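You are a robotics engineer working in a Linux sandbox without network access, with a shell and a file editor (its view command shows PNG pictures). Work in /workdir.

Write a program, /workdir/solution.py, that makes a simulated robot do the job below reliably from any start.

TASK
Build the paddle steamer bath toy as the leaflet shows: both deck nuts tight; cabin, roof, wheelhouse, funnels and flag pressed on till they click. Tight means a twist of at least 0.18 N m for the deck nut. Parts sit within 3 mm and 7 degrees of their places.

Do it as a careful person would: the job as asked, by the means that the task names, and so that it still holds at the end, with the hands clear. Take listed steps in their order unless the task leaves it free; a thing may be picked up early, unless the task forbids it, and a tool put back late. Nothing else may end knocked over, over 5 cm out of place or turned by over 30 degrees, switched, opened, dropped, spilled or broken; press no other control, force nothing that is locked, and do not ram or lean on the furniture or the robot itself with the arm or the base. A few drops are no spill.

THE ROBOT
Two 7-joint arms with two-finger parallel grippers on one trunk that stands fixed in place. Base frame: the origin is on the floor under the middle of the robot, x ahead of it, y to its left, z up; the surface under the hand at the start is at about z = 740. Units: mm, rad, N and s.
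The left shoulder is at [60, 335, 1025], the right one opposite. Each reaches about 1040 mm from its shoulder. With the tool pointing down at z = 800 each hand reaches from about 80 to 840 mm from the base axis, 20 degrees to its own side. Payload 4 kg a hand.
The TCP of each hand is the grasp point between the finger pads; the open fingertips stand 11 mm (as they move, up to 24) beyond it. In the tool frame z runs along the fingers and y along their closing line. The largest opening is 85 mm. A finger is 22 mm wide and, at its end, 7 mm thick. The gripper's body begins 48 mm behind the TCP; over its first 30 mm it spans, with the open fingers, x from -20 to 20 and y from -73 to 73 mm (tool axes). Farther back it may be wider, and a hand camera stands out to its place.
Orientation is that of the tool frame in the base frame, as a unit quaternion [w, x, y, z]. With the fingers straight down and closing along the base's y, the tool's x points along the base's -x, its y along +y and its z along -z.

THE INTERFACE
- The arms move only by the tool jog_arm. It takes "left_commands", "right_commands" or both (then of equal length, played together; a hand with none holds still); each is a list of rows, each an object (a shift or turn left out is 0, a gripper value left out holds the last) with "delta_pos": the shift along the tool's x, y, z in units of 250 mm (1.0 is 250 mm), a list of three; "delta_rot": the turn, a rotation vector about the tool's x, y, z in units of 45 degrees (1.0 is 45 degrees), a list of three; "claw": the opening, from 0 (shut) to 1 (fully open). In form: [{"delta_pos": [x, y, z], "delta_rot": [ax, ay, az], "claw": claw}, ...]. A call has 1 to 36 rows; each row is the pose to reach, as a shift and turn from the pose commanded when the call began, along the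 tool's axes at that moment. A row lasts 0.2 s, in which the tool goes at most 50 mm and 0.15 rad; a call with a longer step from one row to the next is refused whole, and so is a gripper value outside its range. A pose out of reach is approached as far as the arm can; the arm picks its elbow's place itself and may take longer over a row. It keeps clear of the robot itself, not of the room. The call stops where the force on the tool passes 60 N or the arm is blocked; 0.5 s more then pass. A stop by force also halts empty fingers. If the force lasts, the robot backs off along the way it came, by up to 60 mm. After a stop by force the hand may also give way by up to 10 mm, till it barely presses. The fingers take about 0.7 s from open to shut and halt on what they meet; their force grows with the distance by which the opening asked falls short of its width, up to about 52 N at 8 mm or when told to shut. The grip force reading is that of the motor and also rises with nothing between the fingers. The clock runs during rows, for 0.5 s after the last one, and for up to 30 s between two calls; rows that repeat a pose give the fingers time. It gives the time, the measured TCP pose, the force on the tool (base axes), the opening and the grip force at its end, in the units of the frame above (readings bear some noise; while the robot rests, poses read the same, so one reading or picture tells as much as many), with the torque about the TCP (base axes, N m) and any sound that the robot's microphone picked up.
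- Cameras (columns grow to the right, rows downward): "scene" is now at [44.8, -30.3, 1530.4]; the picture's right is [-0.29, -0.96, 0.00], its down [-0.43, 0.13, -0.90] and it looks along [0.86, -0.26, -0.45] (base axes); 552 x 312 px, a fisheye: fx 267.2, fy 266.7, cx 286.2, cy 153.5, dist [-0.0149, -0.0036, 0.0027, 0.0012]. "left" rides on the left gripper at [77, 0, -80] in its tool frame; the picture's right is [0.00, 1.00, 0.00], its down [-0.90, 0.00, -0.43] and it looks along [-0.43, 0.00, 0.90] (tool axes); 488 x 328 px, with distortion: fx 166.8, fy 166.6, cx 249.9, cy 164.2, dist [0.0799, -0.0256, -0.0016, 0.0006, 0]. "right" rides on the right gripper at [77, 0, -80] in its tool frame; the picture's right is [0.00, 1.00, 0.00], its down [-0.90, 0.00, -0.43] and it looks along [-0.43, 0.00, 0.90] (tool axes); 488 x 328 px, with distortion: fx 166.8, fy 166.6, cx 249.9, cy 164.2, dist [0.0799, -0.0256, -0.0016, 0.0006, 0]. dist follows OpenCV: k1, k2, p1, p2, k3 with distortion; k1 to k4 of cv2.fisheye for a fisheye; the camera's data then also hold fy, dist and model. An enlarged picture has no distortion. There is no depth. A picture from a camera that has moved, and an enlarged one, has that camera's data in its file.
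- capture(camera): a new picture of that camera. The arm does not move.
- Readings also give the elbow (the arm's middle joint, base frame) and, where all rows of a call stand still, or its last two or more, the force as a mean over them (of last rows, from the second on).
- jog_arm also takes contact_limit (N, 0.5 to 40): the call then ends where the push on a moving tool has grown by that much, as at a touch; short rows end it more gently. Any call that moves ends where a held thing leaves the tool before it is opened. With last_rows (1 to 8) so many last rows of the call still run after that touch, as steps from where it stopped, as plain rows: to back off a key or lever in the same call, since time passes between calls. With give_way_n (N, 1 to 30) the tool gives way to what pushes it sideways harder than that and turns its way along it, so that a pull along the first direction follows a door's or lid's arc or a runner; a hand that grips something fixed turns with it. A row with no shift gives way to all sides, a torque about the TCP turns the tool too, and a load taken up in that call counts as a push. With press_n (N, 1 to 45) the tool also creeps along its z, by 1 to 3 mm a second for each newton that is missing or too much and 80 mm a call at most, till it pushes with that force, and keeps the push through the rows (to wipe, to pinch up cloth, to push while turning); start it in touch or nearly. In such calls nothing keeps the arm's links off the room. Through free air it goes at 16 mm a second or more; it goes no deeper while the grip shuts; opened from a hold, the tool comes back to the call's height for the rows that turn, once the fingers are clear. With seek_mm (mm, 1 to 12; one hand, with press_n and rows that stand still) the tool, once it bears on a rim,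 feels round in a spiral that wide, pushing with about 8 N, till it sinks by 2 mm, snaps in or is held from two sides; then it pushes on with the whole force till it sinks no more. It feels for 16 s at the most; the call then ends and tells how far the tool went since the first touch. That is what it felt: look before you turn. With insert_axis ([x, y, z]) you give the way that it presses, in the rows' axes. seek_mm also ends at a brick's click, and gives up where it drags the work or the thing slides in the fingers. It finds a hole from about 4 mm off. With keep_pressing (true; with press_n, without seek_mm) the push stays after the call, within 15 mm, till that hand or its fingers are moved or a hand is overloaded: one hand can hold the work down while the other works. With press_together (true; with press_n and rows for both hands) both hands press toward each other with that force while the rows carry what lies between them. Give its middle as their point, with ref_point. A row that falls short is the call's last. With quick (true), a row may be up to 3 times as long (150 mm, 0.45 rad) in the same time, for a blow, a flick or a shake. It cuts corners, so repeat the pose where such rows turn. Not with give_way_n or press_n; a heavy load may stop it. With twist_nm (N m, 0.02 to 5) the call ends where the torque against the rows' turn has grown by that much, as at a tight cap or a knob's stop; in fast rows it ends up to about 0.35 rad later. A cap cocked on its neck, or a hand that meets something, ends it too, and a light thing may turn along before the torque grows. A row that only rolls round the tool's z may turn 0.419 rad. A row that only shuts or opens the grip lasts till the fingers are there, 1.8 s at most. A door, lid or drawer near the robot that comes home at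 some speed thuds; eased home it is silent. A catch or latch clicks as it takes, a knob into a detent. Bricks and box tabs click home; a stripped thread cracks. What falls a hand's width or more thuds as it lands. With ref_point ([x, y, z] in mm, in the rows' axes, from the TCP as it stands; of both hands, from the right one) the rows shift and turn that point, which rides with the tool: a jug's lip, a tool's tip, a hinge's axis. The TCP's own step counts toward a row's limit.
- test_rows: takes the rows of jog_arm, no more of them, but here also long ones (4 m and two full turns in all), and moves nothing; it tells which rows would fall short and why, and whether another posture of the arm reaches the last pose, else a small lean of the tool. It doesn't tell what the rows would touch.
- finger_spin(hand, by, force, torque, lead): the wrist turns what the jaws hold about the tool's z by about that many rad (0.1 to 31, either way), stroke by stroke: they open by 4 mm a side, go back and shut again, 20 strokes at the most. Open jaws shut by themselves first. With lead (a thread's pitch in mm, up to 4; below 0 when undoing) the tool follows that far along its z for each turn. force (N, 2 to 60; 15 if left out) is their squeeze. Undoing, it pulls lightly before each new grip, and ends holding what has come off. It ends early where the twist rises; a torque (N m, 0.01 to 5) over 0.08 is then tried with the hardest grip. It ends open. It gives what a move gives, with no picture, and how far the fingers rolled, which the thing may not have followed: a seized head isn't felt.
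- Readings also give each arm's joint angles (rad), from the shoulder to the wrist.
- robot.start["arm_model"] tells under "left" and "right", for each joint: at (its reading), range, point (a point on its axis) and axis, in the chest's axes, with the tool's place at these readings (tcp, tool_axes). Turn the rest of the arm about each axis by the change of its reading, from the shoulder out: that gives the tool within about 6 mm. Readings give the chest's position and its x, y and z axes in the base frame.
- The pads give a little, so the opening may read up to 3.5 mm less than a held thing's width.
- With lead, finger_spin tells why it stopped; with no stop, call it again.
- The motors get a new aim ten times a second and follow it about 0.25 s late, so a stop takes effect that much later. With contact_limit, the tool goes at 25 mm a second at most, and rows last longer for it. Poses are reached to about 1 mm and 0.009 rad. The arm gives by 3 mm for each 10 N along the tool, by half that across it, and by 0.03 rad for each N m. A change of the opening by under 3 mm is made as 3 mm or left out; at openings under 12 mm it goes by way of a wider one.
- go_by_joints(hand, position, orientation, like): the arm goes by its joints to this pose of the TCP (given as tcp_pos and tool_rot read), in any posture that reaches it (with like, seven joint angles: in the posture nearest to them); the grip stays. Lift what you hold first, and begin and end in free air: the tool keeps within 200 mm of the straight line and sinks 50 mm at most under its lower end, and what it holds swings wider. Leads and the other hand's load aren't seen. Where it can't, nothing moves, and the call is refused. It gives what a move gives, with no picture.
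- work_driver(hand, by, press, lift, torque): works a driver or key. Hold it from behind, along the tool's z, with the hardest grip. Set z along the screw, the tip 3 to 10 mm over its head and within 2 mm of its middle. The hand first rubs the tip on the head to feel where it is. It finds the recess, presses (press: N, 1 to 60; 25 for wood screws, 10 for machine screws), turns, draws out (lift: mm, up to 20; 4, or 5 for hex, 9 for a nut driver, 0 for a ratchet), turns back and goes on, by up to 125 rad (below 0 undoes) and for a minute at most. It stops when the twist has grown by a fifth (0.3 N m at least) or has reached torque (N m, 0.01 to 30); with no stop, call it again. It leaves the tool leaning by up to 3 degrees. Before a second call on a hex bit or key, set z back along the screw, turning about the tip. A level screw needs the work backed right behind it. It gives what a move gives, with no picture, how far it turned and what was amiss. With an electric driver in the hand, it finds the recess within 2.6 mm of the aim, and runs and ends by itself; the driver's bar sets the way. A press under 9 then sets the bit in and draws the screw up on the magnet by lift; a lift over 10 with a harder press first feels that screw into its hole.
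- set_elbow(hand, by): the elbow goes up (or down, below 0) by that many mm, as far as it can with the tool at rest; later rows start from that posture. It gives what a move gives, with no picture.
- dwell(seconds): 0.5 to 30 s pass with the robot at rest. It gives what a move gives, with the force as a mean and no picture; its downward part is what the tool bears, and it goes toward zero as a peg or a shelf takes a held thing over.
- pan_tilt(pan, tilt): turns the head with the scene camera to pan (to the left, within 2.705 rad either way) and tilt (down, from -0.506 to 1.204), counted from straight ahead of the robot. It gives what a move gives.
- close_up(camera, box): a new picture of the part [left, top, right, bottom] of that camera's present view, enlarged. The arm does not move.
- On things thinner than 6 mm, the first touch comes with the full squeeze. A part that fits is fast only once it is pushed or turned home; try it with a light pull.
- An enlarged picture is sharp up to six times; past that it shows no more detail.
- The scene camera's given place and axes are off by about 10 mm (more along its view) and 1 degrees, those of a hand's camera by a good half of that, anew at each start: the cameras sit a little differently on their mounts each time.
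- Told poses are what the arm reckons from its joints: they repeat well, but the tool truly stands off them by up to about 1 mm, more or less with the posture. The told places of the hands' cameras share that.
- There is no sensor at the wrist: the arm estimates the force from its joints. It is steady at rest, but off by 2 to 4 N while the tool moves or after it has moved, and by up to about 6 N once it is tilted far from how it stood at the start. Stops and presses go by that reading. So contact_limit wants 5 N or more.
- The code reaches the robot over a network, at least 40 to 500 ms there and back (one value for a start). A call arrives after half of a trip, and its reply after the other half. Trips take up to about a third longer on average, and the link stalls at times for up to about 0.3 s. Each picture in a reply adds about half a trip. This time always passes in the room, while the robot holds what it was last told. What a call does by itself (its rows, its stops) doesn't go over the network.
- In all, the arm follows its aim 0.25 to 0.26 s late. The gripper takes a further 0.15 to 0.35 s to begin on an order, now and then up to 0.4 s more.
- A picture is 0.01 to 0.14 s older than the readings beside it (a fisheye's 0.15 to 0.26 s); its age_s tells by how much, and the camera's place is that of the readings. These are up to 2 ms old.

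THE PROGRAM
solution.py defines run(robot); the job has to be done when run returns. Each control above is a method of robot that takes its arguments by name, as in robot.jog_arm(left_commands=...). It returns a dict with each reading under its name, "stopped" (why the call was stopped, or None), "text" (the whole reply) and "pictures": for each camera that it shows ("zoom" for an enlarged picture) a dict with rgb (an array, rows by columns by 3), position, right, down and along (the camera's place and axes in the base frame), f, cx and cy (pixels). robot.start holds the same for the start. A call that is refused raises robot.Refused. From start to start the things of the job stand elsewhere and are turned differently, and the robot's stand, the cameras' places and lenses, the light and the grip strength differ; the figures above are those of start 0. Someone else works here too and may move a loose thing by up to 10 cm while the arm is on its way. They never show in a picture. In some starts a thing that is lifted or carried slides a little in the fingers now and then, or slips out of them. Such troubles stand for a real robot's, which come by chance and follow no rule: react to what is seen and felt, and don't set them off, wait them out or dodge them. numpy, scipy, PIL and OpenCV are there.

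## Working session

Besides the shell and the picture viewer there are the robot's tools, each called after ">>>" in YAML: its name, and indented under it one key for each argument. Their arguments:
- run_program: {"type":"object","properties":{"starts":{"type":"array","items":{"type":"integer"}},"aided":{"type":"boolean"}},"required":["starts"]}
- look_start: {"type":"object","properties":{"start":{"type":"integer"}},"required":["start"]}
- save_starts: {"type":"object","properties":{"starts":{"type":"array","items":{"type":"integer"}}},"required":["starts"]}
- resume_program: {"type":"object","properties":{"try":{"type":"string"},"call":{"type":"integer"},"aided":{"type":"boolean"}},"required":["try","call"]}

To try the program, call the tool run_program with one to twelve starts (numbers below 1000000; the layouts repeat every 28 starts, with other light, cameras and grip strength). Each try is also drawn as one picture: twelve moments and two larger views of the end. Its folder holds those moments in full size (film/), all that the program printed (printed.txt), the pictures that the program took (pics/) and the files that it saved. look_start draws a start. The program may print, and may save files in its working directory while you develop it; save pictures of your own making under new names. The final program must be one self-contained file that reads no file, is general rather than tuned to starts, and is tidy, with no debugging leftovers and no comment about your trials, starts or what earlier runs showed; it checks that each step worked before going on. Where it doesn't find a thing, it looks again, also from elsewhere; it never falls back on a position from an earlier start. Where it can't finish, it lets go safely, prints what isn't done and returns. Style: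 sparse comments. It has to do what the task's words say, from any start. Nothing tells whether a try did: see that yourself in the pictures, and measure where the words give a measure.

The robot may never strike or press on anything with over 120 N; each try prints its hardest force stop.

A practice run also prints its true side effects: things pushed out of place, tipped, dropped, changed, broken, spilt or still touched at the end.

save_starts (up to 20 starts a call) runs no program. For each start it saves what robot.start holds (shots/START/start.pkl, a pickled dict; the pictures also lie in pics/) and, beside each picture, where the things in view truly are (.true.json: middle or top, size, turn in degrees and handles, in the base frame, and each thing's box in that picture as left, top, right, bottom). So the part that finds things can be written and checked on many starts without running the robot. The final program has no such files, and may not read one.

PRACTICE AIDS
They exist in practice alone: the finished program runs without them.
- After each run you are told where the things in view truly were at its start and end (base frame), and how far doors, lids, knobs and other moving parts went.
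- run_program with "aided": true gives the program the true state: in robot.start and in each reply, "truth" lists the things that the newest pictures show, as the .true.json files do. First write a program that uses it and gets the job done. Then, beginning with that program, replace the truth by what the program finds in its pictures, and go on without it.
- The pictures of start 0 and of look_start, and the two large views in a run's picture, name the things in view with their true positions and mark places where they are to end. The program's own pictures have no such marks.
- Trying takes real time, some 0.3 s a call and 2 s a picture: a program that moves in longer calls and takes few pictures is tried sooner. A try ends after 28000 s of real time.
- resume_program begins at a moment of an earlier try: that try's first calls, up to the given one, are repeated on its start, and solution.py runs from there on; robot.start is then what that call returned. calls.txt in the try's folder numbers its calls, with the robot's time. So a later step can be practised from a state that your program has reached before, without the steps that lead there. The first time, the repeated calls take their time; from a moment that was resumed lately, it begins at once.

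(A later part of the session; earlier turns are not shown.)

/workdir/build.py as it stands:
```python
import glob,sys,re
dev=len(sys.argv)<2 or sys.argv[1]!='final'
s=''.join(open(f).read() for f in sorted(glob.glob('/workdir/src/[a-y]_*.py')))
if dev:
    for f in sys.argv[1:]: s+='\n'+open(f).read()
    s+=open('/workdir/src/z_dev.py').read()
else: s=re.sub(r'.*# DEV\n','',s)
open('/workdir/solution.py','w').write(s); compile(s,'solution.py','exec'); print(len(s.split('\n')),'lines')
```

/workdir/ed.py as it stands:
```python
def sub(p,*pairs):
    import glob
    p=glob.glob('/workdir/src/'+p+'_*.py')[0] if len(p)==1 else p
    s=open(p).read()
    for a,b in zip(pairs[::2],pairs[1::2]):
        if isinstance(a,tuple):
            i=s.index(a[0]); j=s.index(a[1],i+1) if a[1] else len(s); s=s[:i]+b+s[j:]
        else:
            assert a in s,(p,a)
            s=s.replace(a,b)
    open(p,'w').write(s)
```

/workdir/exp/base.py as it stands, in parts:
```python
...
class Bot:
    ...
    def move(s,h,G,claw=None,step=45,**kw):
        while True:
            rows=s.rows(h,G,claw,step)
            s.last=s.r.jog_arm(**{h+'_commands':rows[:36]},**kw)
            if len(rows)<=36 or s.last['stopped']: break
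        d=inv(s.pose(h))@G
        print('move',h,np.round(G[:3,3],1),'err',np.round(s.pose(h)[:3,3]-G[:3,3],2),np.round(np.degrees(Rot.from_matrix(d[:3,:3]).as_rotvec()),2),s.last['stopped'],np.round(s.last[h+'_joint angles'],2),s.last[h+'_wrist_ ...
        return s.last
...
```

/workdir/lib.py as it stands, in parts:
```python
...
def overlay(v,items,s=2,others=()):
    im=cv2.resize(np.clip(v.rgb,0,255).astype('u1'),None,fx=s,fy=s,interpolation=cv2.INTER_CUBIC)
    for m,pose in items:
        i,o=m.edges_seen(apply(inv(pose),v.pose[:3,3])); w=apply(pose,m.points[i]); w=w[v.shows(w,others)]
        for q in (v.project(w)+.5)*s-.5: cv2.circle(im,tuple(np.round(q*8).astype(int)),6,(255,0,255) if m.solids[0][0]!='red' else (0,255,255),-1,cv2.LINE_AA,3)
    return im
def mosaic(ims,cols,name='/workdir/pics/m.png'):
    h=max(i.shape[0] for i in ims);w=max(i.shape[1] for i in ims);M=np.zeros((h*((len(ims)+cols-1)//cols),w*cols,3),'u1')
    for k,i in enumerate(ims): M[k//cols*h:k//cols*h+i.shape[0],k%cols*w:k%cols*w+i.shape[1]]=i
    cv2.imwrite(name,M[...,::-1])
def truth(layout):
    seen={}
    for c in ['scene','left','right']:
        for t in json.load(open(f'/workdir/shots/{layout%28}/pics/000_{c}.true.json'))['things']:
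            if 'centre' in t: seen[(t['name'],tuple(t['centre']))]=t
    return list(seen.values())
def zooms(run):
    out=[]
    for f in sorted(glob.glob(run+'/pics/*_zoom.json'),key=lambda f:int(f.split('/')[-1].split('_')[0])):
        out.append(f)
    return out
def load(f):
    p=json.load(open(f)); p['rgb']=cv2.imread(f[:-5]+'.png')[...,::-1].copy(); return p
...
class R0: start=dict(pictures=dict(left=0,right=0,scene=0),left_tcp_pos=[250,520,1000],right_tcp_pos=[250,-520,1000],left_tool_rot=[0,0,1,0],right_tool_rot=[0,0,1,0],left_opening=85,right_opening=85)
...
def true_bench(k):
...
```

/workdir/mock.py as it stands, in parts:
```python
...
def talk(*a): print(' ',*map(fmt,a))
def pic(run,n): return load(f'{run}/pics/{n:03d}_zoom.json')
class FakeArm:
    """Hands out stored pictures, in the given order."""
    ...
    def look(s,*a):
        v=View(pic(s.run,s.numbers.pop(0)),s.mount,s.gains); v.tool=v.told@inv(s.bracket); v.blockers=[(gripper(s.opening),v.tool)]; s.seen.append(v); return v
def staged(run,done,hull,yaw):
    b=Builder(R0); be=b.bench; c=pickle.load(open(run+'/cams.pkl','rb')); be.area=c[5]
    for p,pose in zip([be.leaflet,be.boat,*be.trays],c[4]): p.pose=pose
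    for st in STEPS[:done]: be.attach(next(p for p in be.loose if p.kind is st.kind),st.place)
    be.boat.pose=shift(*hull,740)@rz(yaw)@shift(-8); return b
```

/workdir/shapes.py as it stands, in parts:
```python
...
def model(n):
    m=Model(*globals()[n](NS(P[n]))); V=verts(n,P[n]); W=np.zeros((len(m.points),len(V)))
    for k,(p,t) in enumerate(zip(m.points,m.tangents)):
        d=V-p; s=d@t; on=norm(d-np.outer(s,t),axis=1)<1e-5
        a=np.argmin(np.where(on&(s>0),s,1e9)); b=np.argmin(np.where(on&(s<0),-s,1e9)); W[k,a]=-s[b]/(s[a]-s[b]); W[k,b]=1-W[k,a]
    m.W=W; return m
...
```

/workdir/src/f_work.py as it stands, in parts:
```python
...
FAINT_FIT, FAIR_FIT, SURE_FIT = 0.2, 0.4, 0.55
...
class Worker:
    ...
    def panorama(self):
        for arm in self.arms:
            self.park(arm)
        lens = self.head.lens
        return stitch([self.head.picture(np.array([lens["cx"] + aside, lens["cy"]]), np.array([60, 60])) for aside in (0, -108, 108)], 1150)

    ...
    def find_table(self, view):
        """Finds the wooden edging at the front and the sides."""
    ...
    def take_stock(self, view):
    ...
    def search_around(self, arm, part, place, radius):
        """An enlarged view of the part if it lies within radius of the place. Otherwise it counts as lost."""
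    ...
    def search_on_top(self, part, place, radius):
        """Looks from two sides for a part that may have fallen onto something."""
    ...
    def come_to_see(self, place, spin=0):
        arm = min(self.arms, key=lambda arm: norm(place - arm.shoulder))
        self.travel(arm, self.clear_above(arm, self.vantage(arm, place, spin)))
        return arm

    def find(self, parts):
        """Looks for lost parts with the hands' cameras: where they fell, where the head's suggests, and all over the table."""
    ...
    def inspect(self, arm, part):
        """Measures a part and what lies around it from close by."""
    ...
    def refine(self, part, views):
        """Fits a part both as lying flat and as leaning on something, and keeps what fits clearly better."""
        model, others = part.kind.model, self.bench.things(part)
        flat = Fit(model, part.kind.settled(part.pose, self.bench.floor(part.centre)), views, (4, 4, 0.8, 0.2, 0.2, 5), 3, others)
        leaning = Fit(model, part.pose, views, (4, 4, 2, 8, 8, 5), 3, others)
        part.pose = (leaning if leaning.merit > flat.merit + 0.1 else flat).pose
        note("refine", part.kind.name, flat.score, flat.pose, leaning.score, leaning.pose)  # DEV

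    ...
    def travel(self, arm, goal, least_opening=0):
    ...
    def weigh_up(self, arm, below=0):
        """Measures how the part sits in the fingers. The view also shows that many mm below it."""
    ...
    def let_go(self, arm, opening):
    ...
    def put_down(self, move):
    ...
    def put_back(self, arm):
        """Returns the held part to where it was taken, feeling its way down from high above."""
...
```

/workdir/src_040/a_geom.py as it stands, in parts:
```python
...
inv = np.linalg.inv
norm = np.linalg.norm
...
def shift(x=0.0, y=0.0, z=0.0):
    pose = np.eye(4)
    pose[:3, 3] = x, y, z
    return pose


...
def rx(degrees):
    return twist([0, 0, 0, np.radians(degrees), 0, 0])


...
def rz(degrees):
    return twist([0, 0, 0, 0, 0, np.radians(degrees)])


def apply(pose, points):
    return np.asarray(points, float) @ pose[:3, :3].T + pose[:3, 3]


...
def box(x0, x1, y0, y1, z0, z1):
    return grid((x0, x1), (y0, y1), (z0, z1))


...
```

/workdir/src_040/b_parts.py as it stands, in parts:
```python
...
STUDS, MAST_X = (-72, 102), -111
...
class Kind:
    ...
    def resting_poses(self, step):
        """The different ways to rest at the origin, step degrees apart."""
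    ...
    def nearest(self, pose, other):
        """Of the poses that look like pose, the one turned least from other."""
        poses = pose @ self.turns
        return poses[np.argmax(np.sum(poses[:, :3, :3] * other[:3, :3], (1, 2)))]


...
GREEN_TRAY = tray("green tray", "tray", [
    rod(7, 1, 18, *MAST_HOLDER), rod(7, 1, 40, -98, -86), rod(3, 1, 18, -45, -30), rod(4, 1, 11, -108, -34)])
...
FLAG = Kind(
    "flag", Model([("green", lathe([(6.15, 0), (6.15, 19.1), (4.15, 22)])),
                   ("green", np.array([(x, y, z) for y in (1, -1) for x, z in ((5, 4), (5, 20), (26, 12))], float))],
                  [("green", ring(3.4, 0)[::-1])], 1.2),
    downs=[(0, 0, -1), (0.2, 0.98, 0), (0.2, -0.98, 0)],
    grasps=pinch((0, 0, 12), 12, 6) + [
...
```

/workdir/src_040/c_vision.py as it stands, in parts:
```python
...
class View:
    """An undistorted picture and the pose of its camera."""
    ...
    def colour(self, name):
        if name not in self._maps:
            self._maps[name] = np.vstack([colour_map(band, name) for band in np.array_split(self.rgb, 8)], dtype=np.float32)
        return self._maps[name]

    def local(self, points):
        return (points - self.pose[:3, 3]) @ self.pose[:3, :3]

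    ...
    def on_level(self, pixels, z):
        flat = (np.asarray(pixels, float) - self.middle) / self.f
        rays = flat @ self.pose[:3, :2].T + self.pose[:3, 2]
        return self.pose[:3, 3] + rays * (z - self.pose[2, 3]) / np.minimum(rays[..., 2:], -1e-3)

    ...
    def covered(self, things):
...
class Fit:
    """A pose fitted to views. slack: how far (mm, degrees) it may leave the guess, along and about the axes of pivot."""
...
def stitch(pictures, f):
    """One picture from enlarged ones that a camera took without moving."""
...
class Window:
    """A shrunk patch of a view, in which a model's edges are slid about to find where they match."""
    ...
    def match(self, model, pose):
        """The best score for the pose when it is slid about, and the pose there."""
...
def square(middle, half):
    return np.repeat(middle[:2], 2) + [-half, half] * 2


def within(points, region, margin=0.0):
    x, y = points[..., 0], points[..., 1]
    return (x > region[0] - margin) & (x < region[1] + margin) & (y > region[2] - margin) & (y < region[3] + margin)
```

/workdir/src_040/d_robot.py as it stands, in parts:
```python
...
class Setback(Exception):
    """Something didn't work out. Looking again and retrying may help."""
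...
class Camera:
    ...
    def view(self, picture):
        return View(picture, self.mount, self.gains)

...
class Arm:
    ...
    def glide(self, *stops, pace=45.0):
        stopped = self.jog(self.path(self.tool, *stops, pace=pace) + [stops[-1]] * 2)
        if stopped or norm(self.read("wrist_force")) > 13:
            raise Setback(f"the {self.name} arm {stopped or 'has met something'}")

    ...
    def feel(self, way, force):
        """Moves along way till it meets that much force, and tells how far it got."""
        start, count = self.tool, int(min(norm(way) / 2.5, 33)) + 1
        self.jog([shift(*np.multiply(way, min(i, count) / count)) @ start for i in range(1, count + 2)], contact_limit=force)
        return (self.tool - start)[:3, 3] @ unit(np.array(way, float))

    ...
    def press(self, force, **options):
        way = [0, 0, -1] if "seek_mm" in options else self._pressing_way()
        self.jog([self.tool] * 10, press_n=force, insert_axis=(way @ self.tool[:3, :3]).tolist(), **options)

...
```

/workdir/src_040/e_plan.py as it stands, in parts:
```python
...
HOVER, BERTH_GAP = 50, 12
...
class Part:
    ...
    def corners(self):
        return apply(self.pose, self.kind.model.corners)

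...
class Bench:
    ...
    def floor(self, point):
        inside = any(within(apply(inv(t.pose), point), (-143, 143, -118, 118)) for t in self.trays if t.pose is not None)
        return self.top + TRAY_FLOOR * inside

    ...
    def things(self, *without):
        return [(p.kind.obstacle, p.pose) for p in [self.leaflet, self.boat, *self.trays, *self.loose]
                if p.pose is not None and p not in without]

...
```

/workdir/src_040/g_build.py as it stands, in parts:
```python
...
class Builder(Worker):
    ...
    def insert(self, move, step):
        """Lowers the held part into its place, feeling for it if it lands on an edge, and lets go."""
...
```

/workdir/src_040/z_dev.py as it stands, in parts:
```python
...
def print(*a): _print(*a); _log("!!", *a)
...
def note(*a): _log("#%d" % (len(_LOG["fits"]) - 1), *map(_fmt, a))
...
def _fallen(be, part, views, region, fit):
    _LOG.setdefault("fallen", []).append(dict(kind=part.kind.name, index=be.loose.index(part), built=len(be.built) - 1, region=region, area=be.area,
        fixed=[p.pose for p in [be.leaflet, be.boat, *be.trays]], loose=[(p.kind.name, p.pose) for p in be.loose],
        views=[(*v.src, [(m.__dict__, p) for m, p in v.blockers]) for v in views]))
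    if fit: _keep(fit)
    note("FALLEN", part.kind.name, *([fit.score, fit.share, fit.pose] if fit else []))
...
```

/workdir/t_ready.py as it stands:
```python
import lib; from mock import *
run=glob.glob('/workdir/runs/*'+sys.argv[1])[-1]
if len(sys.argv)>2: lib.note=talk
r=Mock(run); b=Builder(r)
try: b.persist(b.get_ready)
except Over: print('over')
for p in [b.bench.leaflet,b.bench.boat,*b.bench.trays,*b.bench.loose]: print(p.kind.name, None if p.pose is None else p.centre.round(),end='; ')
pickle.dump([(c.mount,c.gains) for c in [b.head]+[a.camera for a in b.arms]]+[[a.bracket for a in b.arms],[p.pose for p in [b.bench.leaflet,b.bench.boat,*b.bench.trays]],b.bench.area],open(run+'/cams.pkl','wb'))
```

View /workdir/pics/m.png

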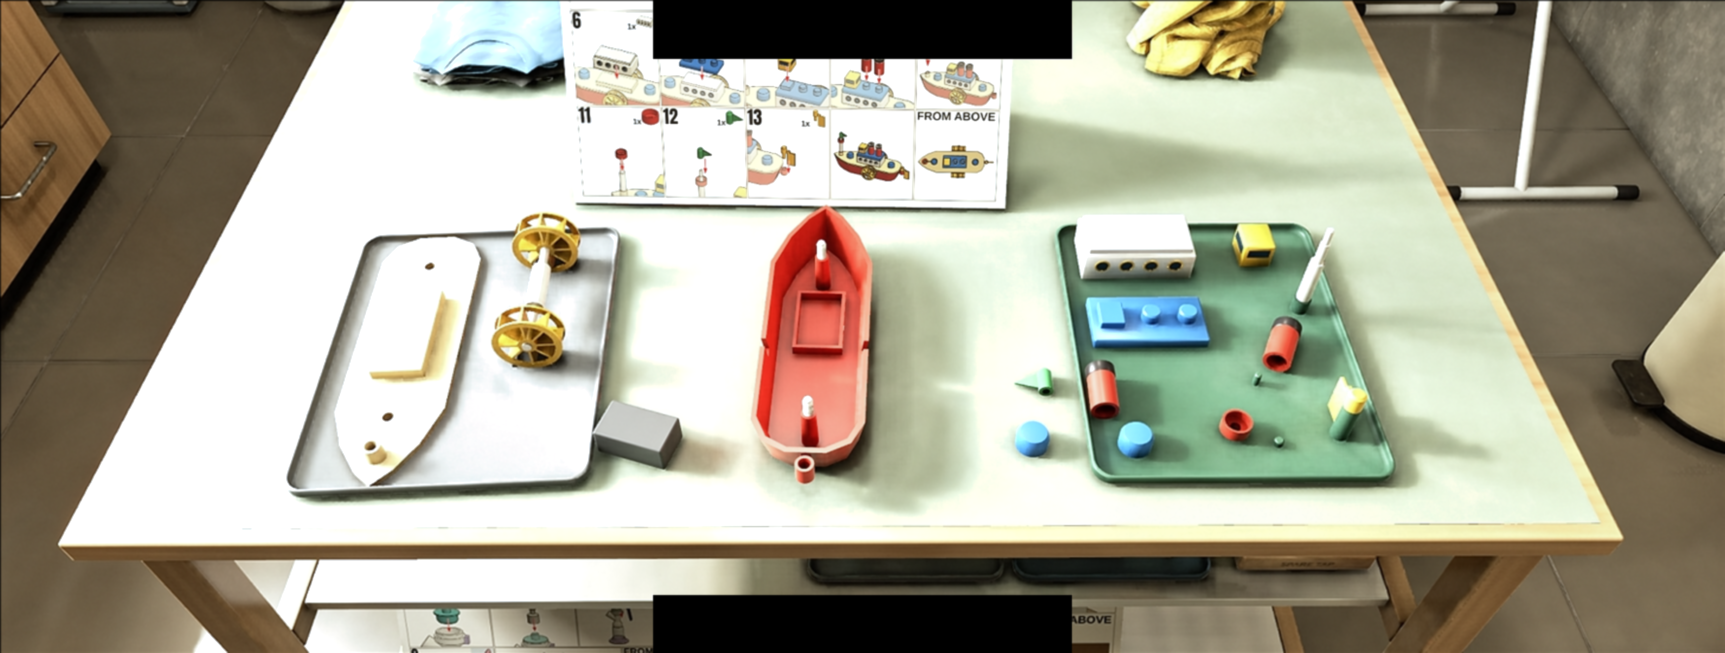

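```bash
cd /workdir; ls runs | tr '\n' ' ' | cut -c1-1500; echo; for s in 401 403 404 406 408 410 412 415 416 418 419 420 423 426; do echo $s; done | xargs -P2 -I{} sh -c 'timeout 280 python3 t_ready.py {} v > o{}.txt 2>&1' ; tail -qn1 o4??.txt | cut -c1-100
```

```text
002_start1 004_start1 005_start1 006_start10 007_start10 008_start10 009_start10 010_start28 010_start29 010_start30 010_start31 011_start32 011_start33 011_start34 011_start35 011_start36 011_start37 011_start56 011_start57 011_start58 011_start59 012_start35 012_start38 013_start35 013_start38 014_start35 014_start36 014_start38 015_start35 016_start35 017_start35 018_start35 019_start39 019_start62 019_start63 020_start64 020_start65 020_start66 020_start67 020_start68 021_start64 022_start100 022_start101 022_start106 022_start111 022_start84 022_start85 022_start86 022_start87 022_start88 022_start89 022_start97 022_start99 023_start114 023_start115 023_start116 023_start117 023_start125 023_start127 023_start134 024_start140 024_start141 024_start143 024_start146 024_start147 024_start155 024_start157 024_start162 025_start148 025_start149 025_start151 025_start152 025_start154 025_start156 025_start158 025_start171 026_start151 027_start171 028_start159 028_start160 028_start161 028_start163 028_start164 028_start165 028_start166 028_start167 029_start152 029_start163 029_start172 029_start174 029_start175 029_start179 029_start199 029_start89 030_start140 030_start141 030_start146 030_start148 030_start149 030_start157 030_start162 030_start199 031_start140 031_start141 031_start149 031_start172 032_start201 032_start202 032_start205 032_start208 032_start213 032_start217 032_start222 032_start227 037_start227 037_start307 037_start311 037_start312 037_start330 037_st

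leaflet [892.  58. 781.]; hull [673.  -4. 770.]; green tray [ 681. -306.  744.]; grey tray [693. 331
```

```bash
cd /workdir; ls runs/04*/cams.pkl | wc -l; for f in o4??.txt; do echo -n "$f: "; grep -c . $f | tr '\n' ' '; grep -E "over|step|Error|far off|Trying" $f | head -2 | tr '\n' ' '; awk '/^  head/{h=1} h&&/spot/{n++; if(n>17) printf "%s | ", $0}' $f | sed 's/<[^>]*>//g; s/  spot//g' | cut -c1-260; echo; done
```

```text
28
o400.txt: 1 
o401.txt: 41  deck 0.24 0.93  |  rudder 0.61 0.33  |  deck 0.26 0.87  |  rudder 0.82 0.78  |  rudder 0.78 0.79  |  deck |  deck 0.24 0.70  |  deck |  deck 0.26 0.90  |  deck |  deck 0.64 0.83  |  deck 0.53 0.87  | 

o402.txt: 1 
o403.txt: 31  deck 0.82 0.89  |  deck 0.85 0.89  | 

o404.txt: 29 
o405.txt: 1 
o406.txt: 33  deck 0.57 0.91  |  deck 0.58 0.91  |  rudder 0.86 0.85  |  rudder 0.88 0.85  | 

o407.txt: 1 
o408.txt: 29 
o409.txt: 1 
o410.txt: 31  flag 0.64 1.00  |  flag 0.63 1.00  | 

o411.txt: 1 
o412.txt: 38  deck 0.33 0.92  |  deck 0.39 0.77  |  deck |  deck 0.34 0.86  |  deck |  deck 0.34 0.92  |  deck 0.19 0.96  |  deck 0.54 0.69  |  deck 0.51 0.69  | 

o413.txt: 1 
o414.txt: 1 
o415.txt: 29 
o416.txt: 29 
o417.txt: 1 
o418.txt: 29 
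o419.txt: 31  flag 0.91 1.00  |  flag 0.93 1.00  | 

o420.txt: 31  flag 0.65 1.00  |  flag 0.65 1.00  | 

o421.txt: 1 
o422.txt: 64 Trying again: the views of the hull don't agree Trying again: the views of the hull don't agree 
o423.txt: 29 
o424.txt: 1 
o425.txt: 1 
o426.txt: 29 
o427.txt: 46  deck 0.21 1.00  |  ballast block 0.48 0.84  |  ballast block 0.48 0.84  |  rudder 0.52 0.51  |  rudder 0.56 0.51  |  funnel 0.70 1.00  |  funnel 0.71 1.00  |  flag 0.51 1.00  |  flag 0.51 1.00  |  deck 0.30 0.90  |  deck |  deck 0.30 0.66  |  deck |  deck 0.3
```

```bash
cd /workdir; cat > t_head.py <<'E'
"""t_head.py GAINS STARTS... : head survey on stored panoramas against the truth of the layout"""
import lib; from mock import *
from multiprocessing import Pool
def job(a):
    s,g=a; run=glob.glob(f'/workdir/runs/04?_start{s}')[0]
    z=zooms(run); sc=[i for i,f in enumerate(z[:90]) if json.load(open(f))['position'][2]>1400]
    c=pickle.load(open(run+'/cams.pkl','rb')); k=3 if s!=422 else len(sc)//3*3-3
    if s==422: k=next(i for i in range(0,len(sc),3) if sc[i]>60)
    ps=[load(z[i]) for i in sc[k:k+3]]
    for p in ps: p['rgb']=np.clip(p['rgb']*g,0,255).astype('u1')
    v=View(stitch(ps,1150),*c[0]); t0=time.time()
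    b=Builder(R0); be=b.bench; be.leaflet.pose,be.boat.pose=c[4][:2]; sc={}
    def nt(*a):
        if a[0]=='spot': sc.setdefault(a[1],[]).append(a[2:])
    lib.note=nt
    b.find_table(v); b.take_stock(v); tb=true_bench(s).bench; out=[]
    for p in be.trays+be.loose:
        ts=[q for q in tb.trays+tb.loose if q.kind is p.kind]; name=p.kind.name.split()[0 if p in be.trays else -1]; r=sc[p.kind.name].pop(0)
        d=lambda pose:min([norm((apply(pose,p.kind.model.centre)-q.centre)[:2]) for q in ts if q.pose is not None]+[999])
        unknown=any(q.pose is None for q in ts)
        if p.pose is None: out.append(f'{name}:none'+(f'({r[0]:.2f},{"?" if unknown else round(d(r[2]))})' if r else ''))
        elif d(p.pose)>(25 if p in be.trays else 12) and not unknown: out.append(f'{name}:WRONG({r[0]:.2f},{d(p.pose):.0f})')
    return f'{s} g{g} {be.area.astype(int)} {time.time()-t0:.0f}s '+' '.join(out)
if __name__=='__main__':
    ss=[int(x) for x in sys.argv[2:]] or range(400,428)
    with Pool(2) as P:
        for r in P.imap(job,[(s,float(g)) for g in sys.argv[1].split(',') for s in ss]): print(r,flush=True)
E
time python3 t_head.py 1
```

```text
400 g1.0 [ 504 1080 -566  602] 12s deck:none(0.35,36)
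401 g1.0 [ 502 1080 -630  550] 12s deck:none(0.49,2) rudder:none(0.48,194)
402 g1.0 [ 500 1080 -628  550] 11s deck:none(0.54,2)
403 g1.0 [ 500 1080 -628  552] 13s deck:none(0.41,2)
404 g1.0 [ 502 1080 -528  646] 12s 
405 g1.0 [ 500 1080 -678  502] 13s 
406 g1.0 [ 498 1080 -580  608] 12s deck:none(0.42,1) rudder:none(0.46,478)
407 g1.0 [ 502 1080 -476  700] 11s flag:none(0.43,0)
408 g1.0 [ 502 1080 -578  600] 13s 
409 g1.0 [ 502 1080 -680  496] 12s flag:none(0.54,1)
410 g1.0 [ 500 1080 -628  552] 12s grey:WRONG(0.74,35) flag:none(0.53,0)
411 g1.0 [ 502 1080 -580  596] 12s 
412 g1.0 [ 492 1080 -482  708] 13s deck:none(0.55,4)
413 g1.0 [ 500 1080 -580  598] 12s 
414 g1.0 [ 556 1080 -522  642] 13s grey:WRONG(0.63,52)
415 g1.0 [ 502 1080 -576  602] 13s 
416 g1.0 [ 500 1080 -580  598] 12s 
417 g1.0 [ 500 1080 -580  610] 14s 
418 g1.0 [ 502 1080 -578  600] 14s 
419 g1.0 [ 506 1080 -618  548] 15s flag:none(0.51,3)
420 g1.0 [ 504 1080 -578  600] 13s grey:WRONG(0.87,26) flag:none(0.49,2)
421 g1.0 [ 498 1080 -526  652] 12s 
real	2m25.014s
user	4m44.571s
sys	0m0.417s
```

```bash
cd /workdir; cp -r src src_043; python3 - <<'E'
from ed import sub
sub('c',('def search(view, kind','    chosen = {True'),'''def patches(view, kind, region, height, hidden, anywhere):
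    """The pixels of each patch of the thing's paint, or of the whole region."""
    raster = np.indices(view.size, np.int16).T
    painted = (((view.colour(kind.paint) > 0.7) | anywhere) & (hidden == 0)).astype(np.uint8)
    painted = cv2.morphologyEx(painted, cv2.MORPH_OPEN, np.ones((2, 2)))
    painted[painted > 0] = within(view.on_level(raster[painted > 0], height), region, 0 if anywhere else kind.model.radius)
    if anywhere:
        return [raster[painted > 0]] * int(painted.any())
    labels = cv2.connectedComponents(cv2.morphologyEx(painted, cv2.MORPH_CLOSE, np.ones((5, 5))))[1]
    return [raster[labels == label] for label in 1 + np.argsort(-np.bincount(labels.ravel())[1:])[:8]]


def search(view, kind, region, floor, others=(), hints=(), anywhere=False):
    """The best fit for a thing that rests with its middle in region (x0, x1, y0, y1), or None."""
    model = kind.model
    grain = np.clip(model.radius / 22, 0.9, 4.0)
    poses = kind.resting_poses(np.clip(np.degrees(3 * grain / model.radius), 4, 10))
    hidden = view.covered(others)
    height = floor(np.zeros(3)) + min(rest[2] @ np.r_[model.centre, 1] for rest in poses)
    sizes = np.sort(np.ptp(model.solids[0][1], axis=0))
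    matches = []
    for pixels in patches(view, kind, region, height, hidden, anywhere):
        mm = view.local(view.on_level(pixels.mean(0), height))[2] / view.f
        if len(pixels) * mm ** 2 < 0.15 * sizes[1] * sizes[2]:
            continue
        radius = model.radius / mm
        slide = np.ptp(pixels, axis=0) / 2
        slide = slide + 1 if anywhere else np.minimum(np.abs(slide - 0.6 * radius) + 0.6 * radius, 400)
        steps = np.ceil(slide / max(0.1 * view.f, 0.9 * radius)).astype(int)
        for cell in np.ndindex(*steps):
            pixel = (pixels.min(0) + pixels.max(0)) / 2 + slide * ((2 * np.array(cell) + 1) / steps - 1)
            window = Window(view, hidden, pixel, grain / mm, np.max(slide / steps), radius)
            for rest in poses:
                x, y, _ = view.on_level(pixel, floor(np.zeros(3)) + rest[2] @ np.r_[model.centre, 1])
                matches.append(window.match(model, shift(x, y, floor(np.array([x, y, 0]))) @ rest))
''')
sub('f',('        region = square(place, radius) if radius','        note("spot"'),'''        task = (view, part.kind, square(place, radius) if radius else bench.area,
                bench.floor if part in bench.loose else lambda _: bench.top, bench.things(part))
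        fit = search(*task, [] if part.pose is None else [part.pose])
        if part.kind.paint in PALE and not (fit and fit.score > SURE_FIT):
            fit = search(*task, [fit.pose] if fit else [], anywhere=True)
''','TRIES = 8\n','PALE = ("white", "cream", "grey")\nTRIES = 8\n')
sub('e','[480.0, 1080, -680, 680]','[480.0, 1000, -680, 680]')
E
sed -i 's/k=3 if s!=422 else len(sc)\/\/3\*3-3/k=3/; s/    if s==422: k=next(i for i in range(0,len(sc),3) if sc\[i\]>60)/    if s==422: k=max(i for i in range(0,len(sc),3) if sc[i]<int(os.environ.get("N422",90)))/' t_head.py
python3 - <<'E'
from mock import *
run='/workdir/runs/043_start422'; z=zooms(run); print([i for i,f in enumerate(z[:150]) if json.load(open(f))['position'][2]>1400])
c=pickle.load(open('/workdir/runs/041_start414/cams.pkl','rb')); print([p[:2,3] for p in c[4]])
E
time python3 t_head.py 1 400 401 402 403 406 412 423 424 425 426 427
```

```text
[0, 1, 2, 7, 8, 9, 14, 15, 16, 21, 22, 23, 28, 29, 30, 35, 36, 37, 46, 47, 48]
[array([915.04,  28.98]), array([710.4 ,  63.61]), array([ 737.46, -257.14]), array([733.51, 389.82])]
400 g1.0 [ 504 1000 -566  602] 15s deck:none(0.52,10)
401 g1.0 [ 502 1000 -630  550] 16s deck:none(0.51,5) rudder:none(0.48,194)
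402 g1.0 [ 500 1000 -628  550] 15s deck:none(0.54,2)
403 g1.0 [ 500 1000 -628  552] 18s deck:none(0.45,5)
406 g1.0 [ 498 1000 -580  608] 16s deck:none(0.44,4) rudder:none(0.40,8)
412 g1.0 [ 492 1000 -482  708] 17s deck:none(0.54,4)
423 g1.0 [ 502 1000 -480  694] 13s rudder:WRONG(0.78,13)
424 g1.0 [ 502 1000 -628  550] 16s 
425 g1.0 [ 496 1000 -480  710] 16s deck:none(0.49,4) flag:none(0.46,14)
426 g1.0 [ 500 1000 -578  600] 15s 
427 g1.0 [ 494 1000 -576  604] 23s deck:none(0.55,7) block:none(0.52,2) rudder:none(0.35,202) funnel:none(0.55,4) flag:none(0.32,10)
real	1m41.140s
user	3m1.539s
sys	0m1.071s
```

```bash
cd /workdir; python3 - <<'E'
from ed import sub
sub('f',('    def spot(self, view','        note("spot"'),'''    def best_fit(self, view, part, region):
        bench = self.bench
        task = view, part.kind, region, bench.floor if part in bench.loose else lambda _: bench.top, bench.things(part)
        fit = search(*task, [] if part.pose is None else [part.pose])
        # Glare and shade can take a pale paint out of its range.
        if part.kind.paint in ("white", "cream", "grey") and not (fit and fit.score > SURE_FIT):
            return search(*task, [fit.pose] if fit else [], anywhere=True)
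        return fit

    def spot(self, view, part, least, place=None, radius=None):
        """Looks for a part in a view, all over the table or within radius of a place."""
        bench = self.bench
        fit = self.best_fit(view, part, square(place, radius) if radius else bench.area)
''','PALE = ("white", "cream", "grey")\n','',
'''        part.pose = fit.pose if part.pose is None else part.kind.nearest(fit.pose, part.pose)
''','''        part.pose, part.score = fit.pose if part.pose is None else part.kind.nearest(fit.pose, part.pose), fit.score
''',
'''        self.take_stock(self.head.view(picture))
        self.find([part for part in bench.loose if part.pose is None])
''','''        self.take_stock(self.head.view(picture))
''',
'''            if not self.spot(view, part, SURE_FIT):
                part.pose = None
''','''            if not self.spot(view, part, SURE_FIT):
                part.pose = None
        self.find([part for part in [*bench.trays, *bench.loose] if part.pose is None])
''',
('    def search_on_top','    def come_to_see'),'''    def search_on_top(self, part, place, radius):
        """Looks from two sides for a part that may have fallen onto something, at about the height of the place."""
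        views = [self.come_to_see(place, spin).look(place[None], radius + part.kind.model.radius) for spin in (50, -50)]
        fit = fit_fallen(self.bench, part, views, square(place, radius), place[2] + np.arange(-43, 55, 11))
        _fallen(self.bench, part, views, square(place, radius), fit)  # DEV
        if fit and fit.merit > FAIR_FIT:
            part.pose = fit.pose

''',
'def fit_fallen(bench, part, views, region):','def fit_fallen(bench, part, views, region, floors):',
'"""The best fit to several views for a part at any height, lying flat or leaning, or None."""','"""The best fit to several views for a part at any of these heights, lying flat or leaning, or None."""',
'itertools.product(views, bench.top + np.arange(2, 100, 11))','itertools.product(views, floors)',
('        for part in parts:\n            for place, radius in ((part.lost_at','    def inspect'),'''        for part in (part for part in parts if part.lost_at is not None):
            stations = [(np.r_[part.lost_at[:2], bench.top + 45], 70), (apply(bench.boat.pose, [8, 0, 45]), 150)]
            if bench.boat.corners[:, 2].max() > bench.top + 100:
                stations.insert(1, (apply(bench.boat.pose, [-35, 0, 125]), 95))
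            for place, radius in stations:
                if part.pose is None:
                    self.search_on_top(part, place, radius)
        parts = [part for part in parts if part.pose is None]
        if not parts:
            return
        view = self.head.view(self.panorama())
        fits = [(part, self.best_fit(view, part, bench.area)) for part in parts]
        stations = [([part], apply(fit.pose, part.kind.model.centre), 50) for part, fit in fits if fit]
        stations += [(parts, np.array([bench.area[0] + x, bench.area[2:].mean() + y, bench.top + 20]), 150)
                     for y in (-440, -220, 0, 220, 440) for x in (110, 340)]
        doubtful = []
        for wanted, place, radius in stations:
            for part in wanted:
                if part.pose is None and self.search_around(self.come_to_see(place), part, place, radius) and part.score < SURE_FIT:
                    doubtful.append((part.score, part, part.pose))
                    part.pose = None
        for _, part, pose in sorted(doubtful, key=lambda sighting: -sighting[0]):
            if part.pose is None:
                part.pose = pose

''',
('    def put_down','    def put_back'),'''    def put_down(self, move):
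        arm = move.arm
        self.travel(arm, shift(z=HOVER) @ move.target @ move.grasp.tool)
        self.weigh_up(arm)
        goal = move.target @ inv(arm.hold)
        arm.glide(shift(z=38) @ goal, pace=20)
        for force in (6, 10):
            height = (arm.tool - goal)[2, 3]
            if height < 7 or arm.feel([0, 0, -height - 3], force) > height - 7:
                return self.let_go(arm, move.release)
        if move is not arm.way_back:
            self.put_back(arm)
            self.take_stock(self.head.view(self.panorama()))
            raise Setback("something lies in the way")
        arm.press(10, seek_mm=3)
        return self.let_go(arm, move.release)

''')
sub('e','self.kind, self.pose, self.lost_at, self.failed_grasps = kind, None, None, []','self.kind, self.pose, self.score, self.lost_at, self.failed_grasps = kind, None, 0.0, None, []')
sub('b','STUDS, MAST_X = (-72, 102), -111','STUDS, MAST_X = (-72, 102), -112','box(-44.1, -22.9, -12.5, 12.5, 2, 19)','box(-43.6, -22.4, -12.5, 12.5, 2, 19)','shift(-19, 0, 88.2)','shift(-18, 0, 88.2)')
E
cat sheet.py; cat runs/043_start425/printed.txt; python3 sheet.py 425 808 831 1 6
```

```text
import sys,glob,cv2,numpy as np
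d=sys.argv[1]; a,b,st=map(int,sys.argv[2:5]); C=int(sys.argv[5]) if len(sys.argv)>5 else 8
fs=sorted(glob.glob(d+'/pics/*_zoom.png'),key=lambda f:int(f.split('/')[-1].split('_')[0]))
fs=[f for f in fs if a<=int(f.split('/')[-1].split('_')[0])<=b][::st]
w=1600//C; h=w*2//3; ims=[]
for f in fs:
    im=cv2.resize(cv2.imread(f),(w,h),interpolation=cv2.INTER_AREA); cv2.putText(im,f.split('/')[-1][:4].strip('_'),(3,14),0,.5,(0,255,255),1); ims.append(im)
while len(ims)%C: ims.append(np.zeros_like(ims[0]))
cv2.imwrite('pics/m.png',np.vstack([np.hstack(ims[i:i+C]) for i in range(0,len(ims),C)])); print(len(fs))
Trying again: the fingers missed the flag
Trying again: the fingers missed the flag
Trying again: the fingers met something above the flag
Trying again: the flag is not where it was
Trying again: the flag is not where it was
Trying again: the flag is not where it was
Trying again: the flag is not where it was
Stopped: the flag is not where it was. Not done: flag, rudder, last check of the catches.Traceback (most recent call last):
  File "/workdir/sheet.py", line 9, in <module>
    cv2.imwrite('pics/m.png',np.vstack([np.hstack(ims[i:i+C]) for i in range(0,len(ims),C)])); print(len(fs))
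                             ~~~~~~~~~^^^^^^^^^^^^^^^^^^^^^^^^^^^^^^^^^^^^^^^^^^^^^^^^^^^^^^
    return _nx.concatenate(arrs, 0, dtype=dtype, casting=casting)
           ~~~~~~~~~~~~~~~^^^^^^^^^^^^^^^^^^^^^^^^^^^^^^^^^^^^^^^
ValueError: need at least one array to concatenate
```

```bash
cd /workdir; python3 sheet.py runs/043_start425 770 880 1 7; grep -n close_up runs/043_start425/calls.txt | tail -32 | awk '{printf "%s ", $0}' | cut -c1-900
```

```text
39
806:806 1653.7 s close_up 807:807 1653.8 s close_up 810:810 1660.2 s close_up 811:811 1660.7 s close_up 814:814 1669.9 s close_up 815:815 1670.5 s close_up 818:818 1677.5 s close_up 819:819 1677.6 s close_up 820:820 1677.7 s close_up 823:823 1684.3 s close_up 824:824 1684.8 s close_up 827:827 1694.3 s close_up 828:828 1694.9 s close_up 831:831 1702.0 s close_up 832:832 1702.1 s close_up 833:833 1702.2 s close_up 836:836 1708.7 s close_up 837:837 1709.1 s close_up 840:840 1718.5 s close_up 841:841 1719.0 s close_up 844:844 1726.2 s close_up 845:845 1726.3 s close_up 846:846 1726.4 s close_up 849:849 1732.8 s close_up 852:852 1736.5 s close_up 855:855 1739.9 s close_up 858:858 1743.7 s close_up 859:859 1744.2 s close_up 863:863 1756.6 s close_up 867:867 1773.3 s close_up 871:871 1789.6 s close_up 872:872 1790.1 s close_up 
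```

View /workdir/pics/m.png

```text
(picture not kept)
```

```bash
cd /workdir; diff -r src_043 src | grep -c '^[<>]'; python3 build.py >/dev/null && cp final_040.py solution.py; cat > t_425.py <<'E'
import lib; from mock import *
lib.note=talk
run='/workdir/runs/043_start425'
for n in (813,817,824,826,830,838,840,843,853,859,861,870,871,874):
    p=pic(run,n); print(n,np.round(p['position']),np.round(p['along'],2),round(p['f']))
E
python3 t_425.py; cat o425.txt; python3 - <<'E'
from mock import *
for t in truth(425):
    if 'flag' in t['name'] or 'tray' in t['name']: print(t)
E
```

```text
98
813 [765. -84. 893.] [-0.43 -0.01 -0.9 ] 474
817 [764. -80. 846.] [-0.43 -0.03 -0.9 ] 1004
824 [ 758. -118.  895.] [-0.38  0.19 -0.9 ] 479
826 [ 758. -118.  895.] [-0.38  0.19 -0.9 ] 656
830 [ 764. -111.  846.] [-0.41  0.13 -0.9 ] 1006
838 [618. -65. 895.] [ 0.41 -0.13 -0.9 ] 470
840 [618. -65. 895.] [ 0.41 -0.13 -0.9 ] 540
843 [685.   6. 898.] [ 0.01 -0.43 -0.9 ] 502
853 [ 747. -137.  897.] [-0.34  0.26 -0.9 ] 481
859 [ 637. -142.  905.] [ 0.34  0.29 -0.89] 541
861 [ 637. -142.  905.] [ 0.34  0.29 -0.89] 696
870 [ 652. -102.  979.] [-0.13 -0.05 -0.99] 506
871 [ 652. -102.  979.] [-0.13 -0.05 -0.99] 794
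874 [ 689. -150.  899.] [-0.    0.43 -0.9 ] 438
leaflet [914. 123. 782.]; hull [682. 125. 770.]; green tray [ 684. -212.  745.]; grey tray [706. 439. 744.]; deck [695. 489. 754.]; paddle wheel axle [750. 381. 773.]; cabin [ 788. -159.  762.]; cabin roof [ 705. -159.  755.]; mast [ 726. -300.  792.]; ballast block [603. 373. 757.]; rudder [ 679. -288.  749.]; funnel [ 734. -241.  756.]; funnel [ 618. -255.  756.]; wheelhouse [ 866. -225.  753.]; flag [688. -86. 744.]; deck nut [595. -44. 748.]; deck nut [ 776. -299.  752.]; lookout basket [ 578. -245.  751.]; {'name': 'mast flag', 'centre': [687.0, -85.0, 750.0], 'size': [32.0, 12.0, 22.0], 'yaw': -98.0, 'tilt': 90, 'foot_top_z': [738.0, 762.0], 'box': [401, 237, 410, 244]}
{'name': 'grey toy tray', 'centre': [699.0, 437.0, 745.0], 'size': [240.0, 290.0, 11.0], 'yaw': -86.0, 'tilt': 0, 'foot_top_z': [740.0, 751.0], 'box': [500, 233, 527, 274]}
```

```bash
cd /workdir; cat > t_425.py <<'E'
import lib; from mock import *
lib.note=talk
run='/workdir/runs/043_start425'
def state():
    b=staged(run,12,(600,130),-90); be=b.bench; part=next(p for p in be.loose if p.kind is FLAG)
    a=FakeArm(run,0,[805]); v=a.look(); be.boat.pose=search(v,be.boat.kind,square(np.array([600,130]),200),lambda _:740).pose
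    return b,be,part
if __name__=='__main__':
    b,be,part=state(); talk(be.boat.pose)
    part.pose=shift(688,-86,746)@rx(90); a=FakeArm(run,1,[813,817],46); v=b.inspect(a,part); v2=a.look(); b.refine(part,[v,v2]); talk(part.pose,be.trays[0].pose); print(part.pose[:3,:3])
    ims=[overlay(x,[(FLAG.model,part.pose),(GREEN_TRAY.obstacle,be.trays[0].pose)],1) for x in (v,v2)]
    p0=part.pose
    a=FakeArm(run,1,[838,843,853,859,861,870,871,874]); vs=[a.look() for _ in range(8)]
    f=max((Fit(FLAG.model,p0@rz(r),vs,(8,8,2,15,15,15),8,be.things(part)) for r in range(-120,121,20)),key=lambda f:f.score); talk(f.score,f.pose); print(f.pose[:3,:3])
    ims+=[overlay(x,[(FLAG.model,f.pose)],1) for x in vs[:4]]; mosaic(ims,3)
    pickle.dump((be.boat.pose,be.trays[0].pose,p0,f.pose),open('s425.pkl','wb'))
E
python3 t_425.py
```

```text
  <613.7 156.7 739.8 h -117 0 -177>
  spot flag 0.40 0.96 <688.5 -76.7 739.9 h -108 1 -123>
  refine flag 0.38 <688.4 -76.9 739.9 h -107 0 -97> 0.56 <695.2 -77.8 741.7 h -116 23 173>
  refine flag 0.28 <690.8 -77.4 740.6 h -114 0 -153> 0.41 <696.4 -77.9 742.7 h -118 26 173>
  <696.4 -77.9 742.7 h -118 26 173> <684.1 -209.5 739.8 h -1 0 -68>
[[-0.46  0.77 -0.44]
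 [-0.87 -0.49  0.05]
 [-0.17  0.41  0.9 ]]
  0.19 <694.6 -85.3 745.2 h 160 31 175>
[[-0.82 -0.28 -0.51]
 [ 0.3  -0.95  0.05]
 [-0.5  -0.11  0.86]]
```

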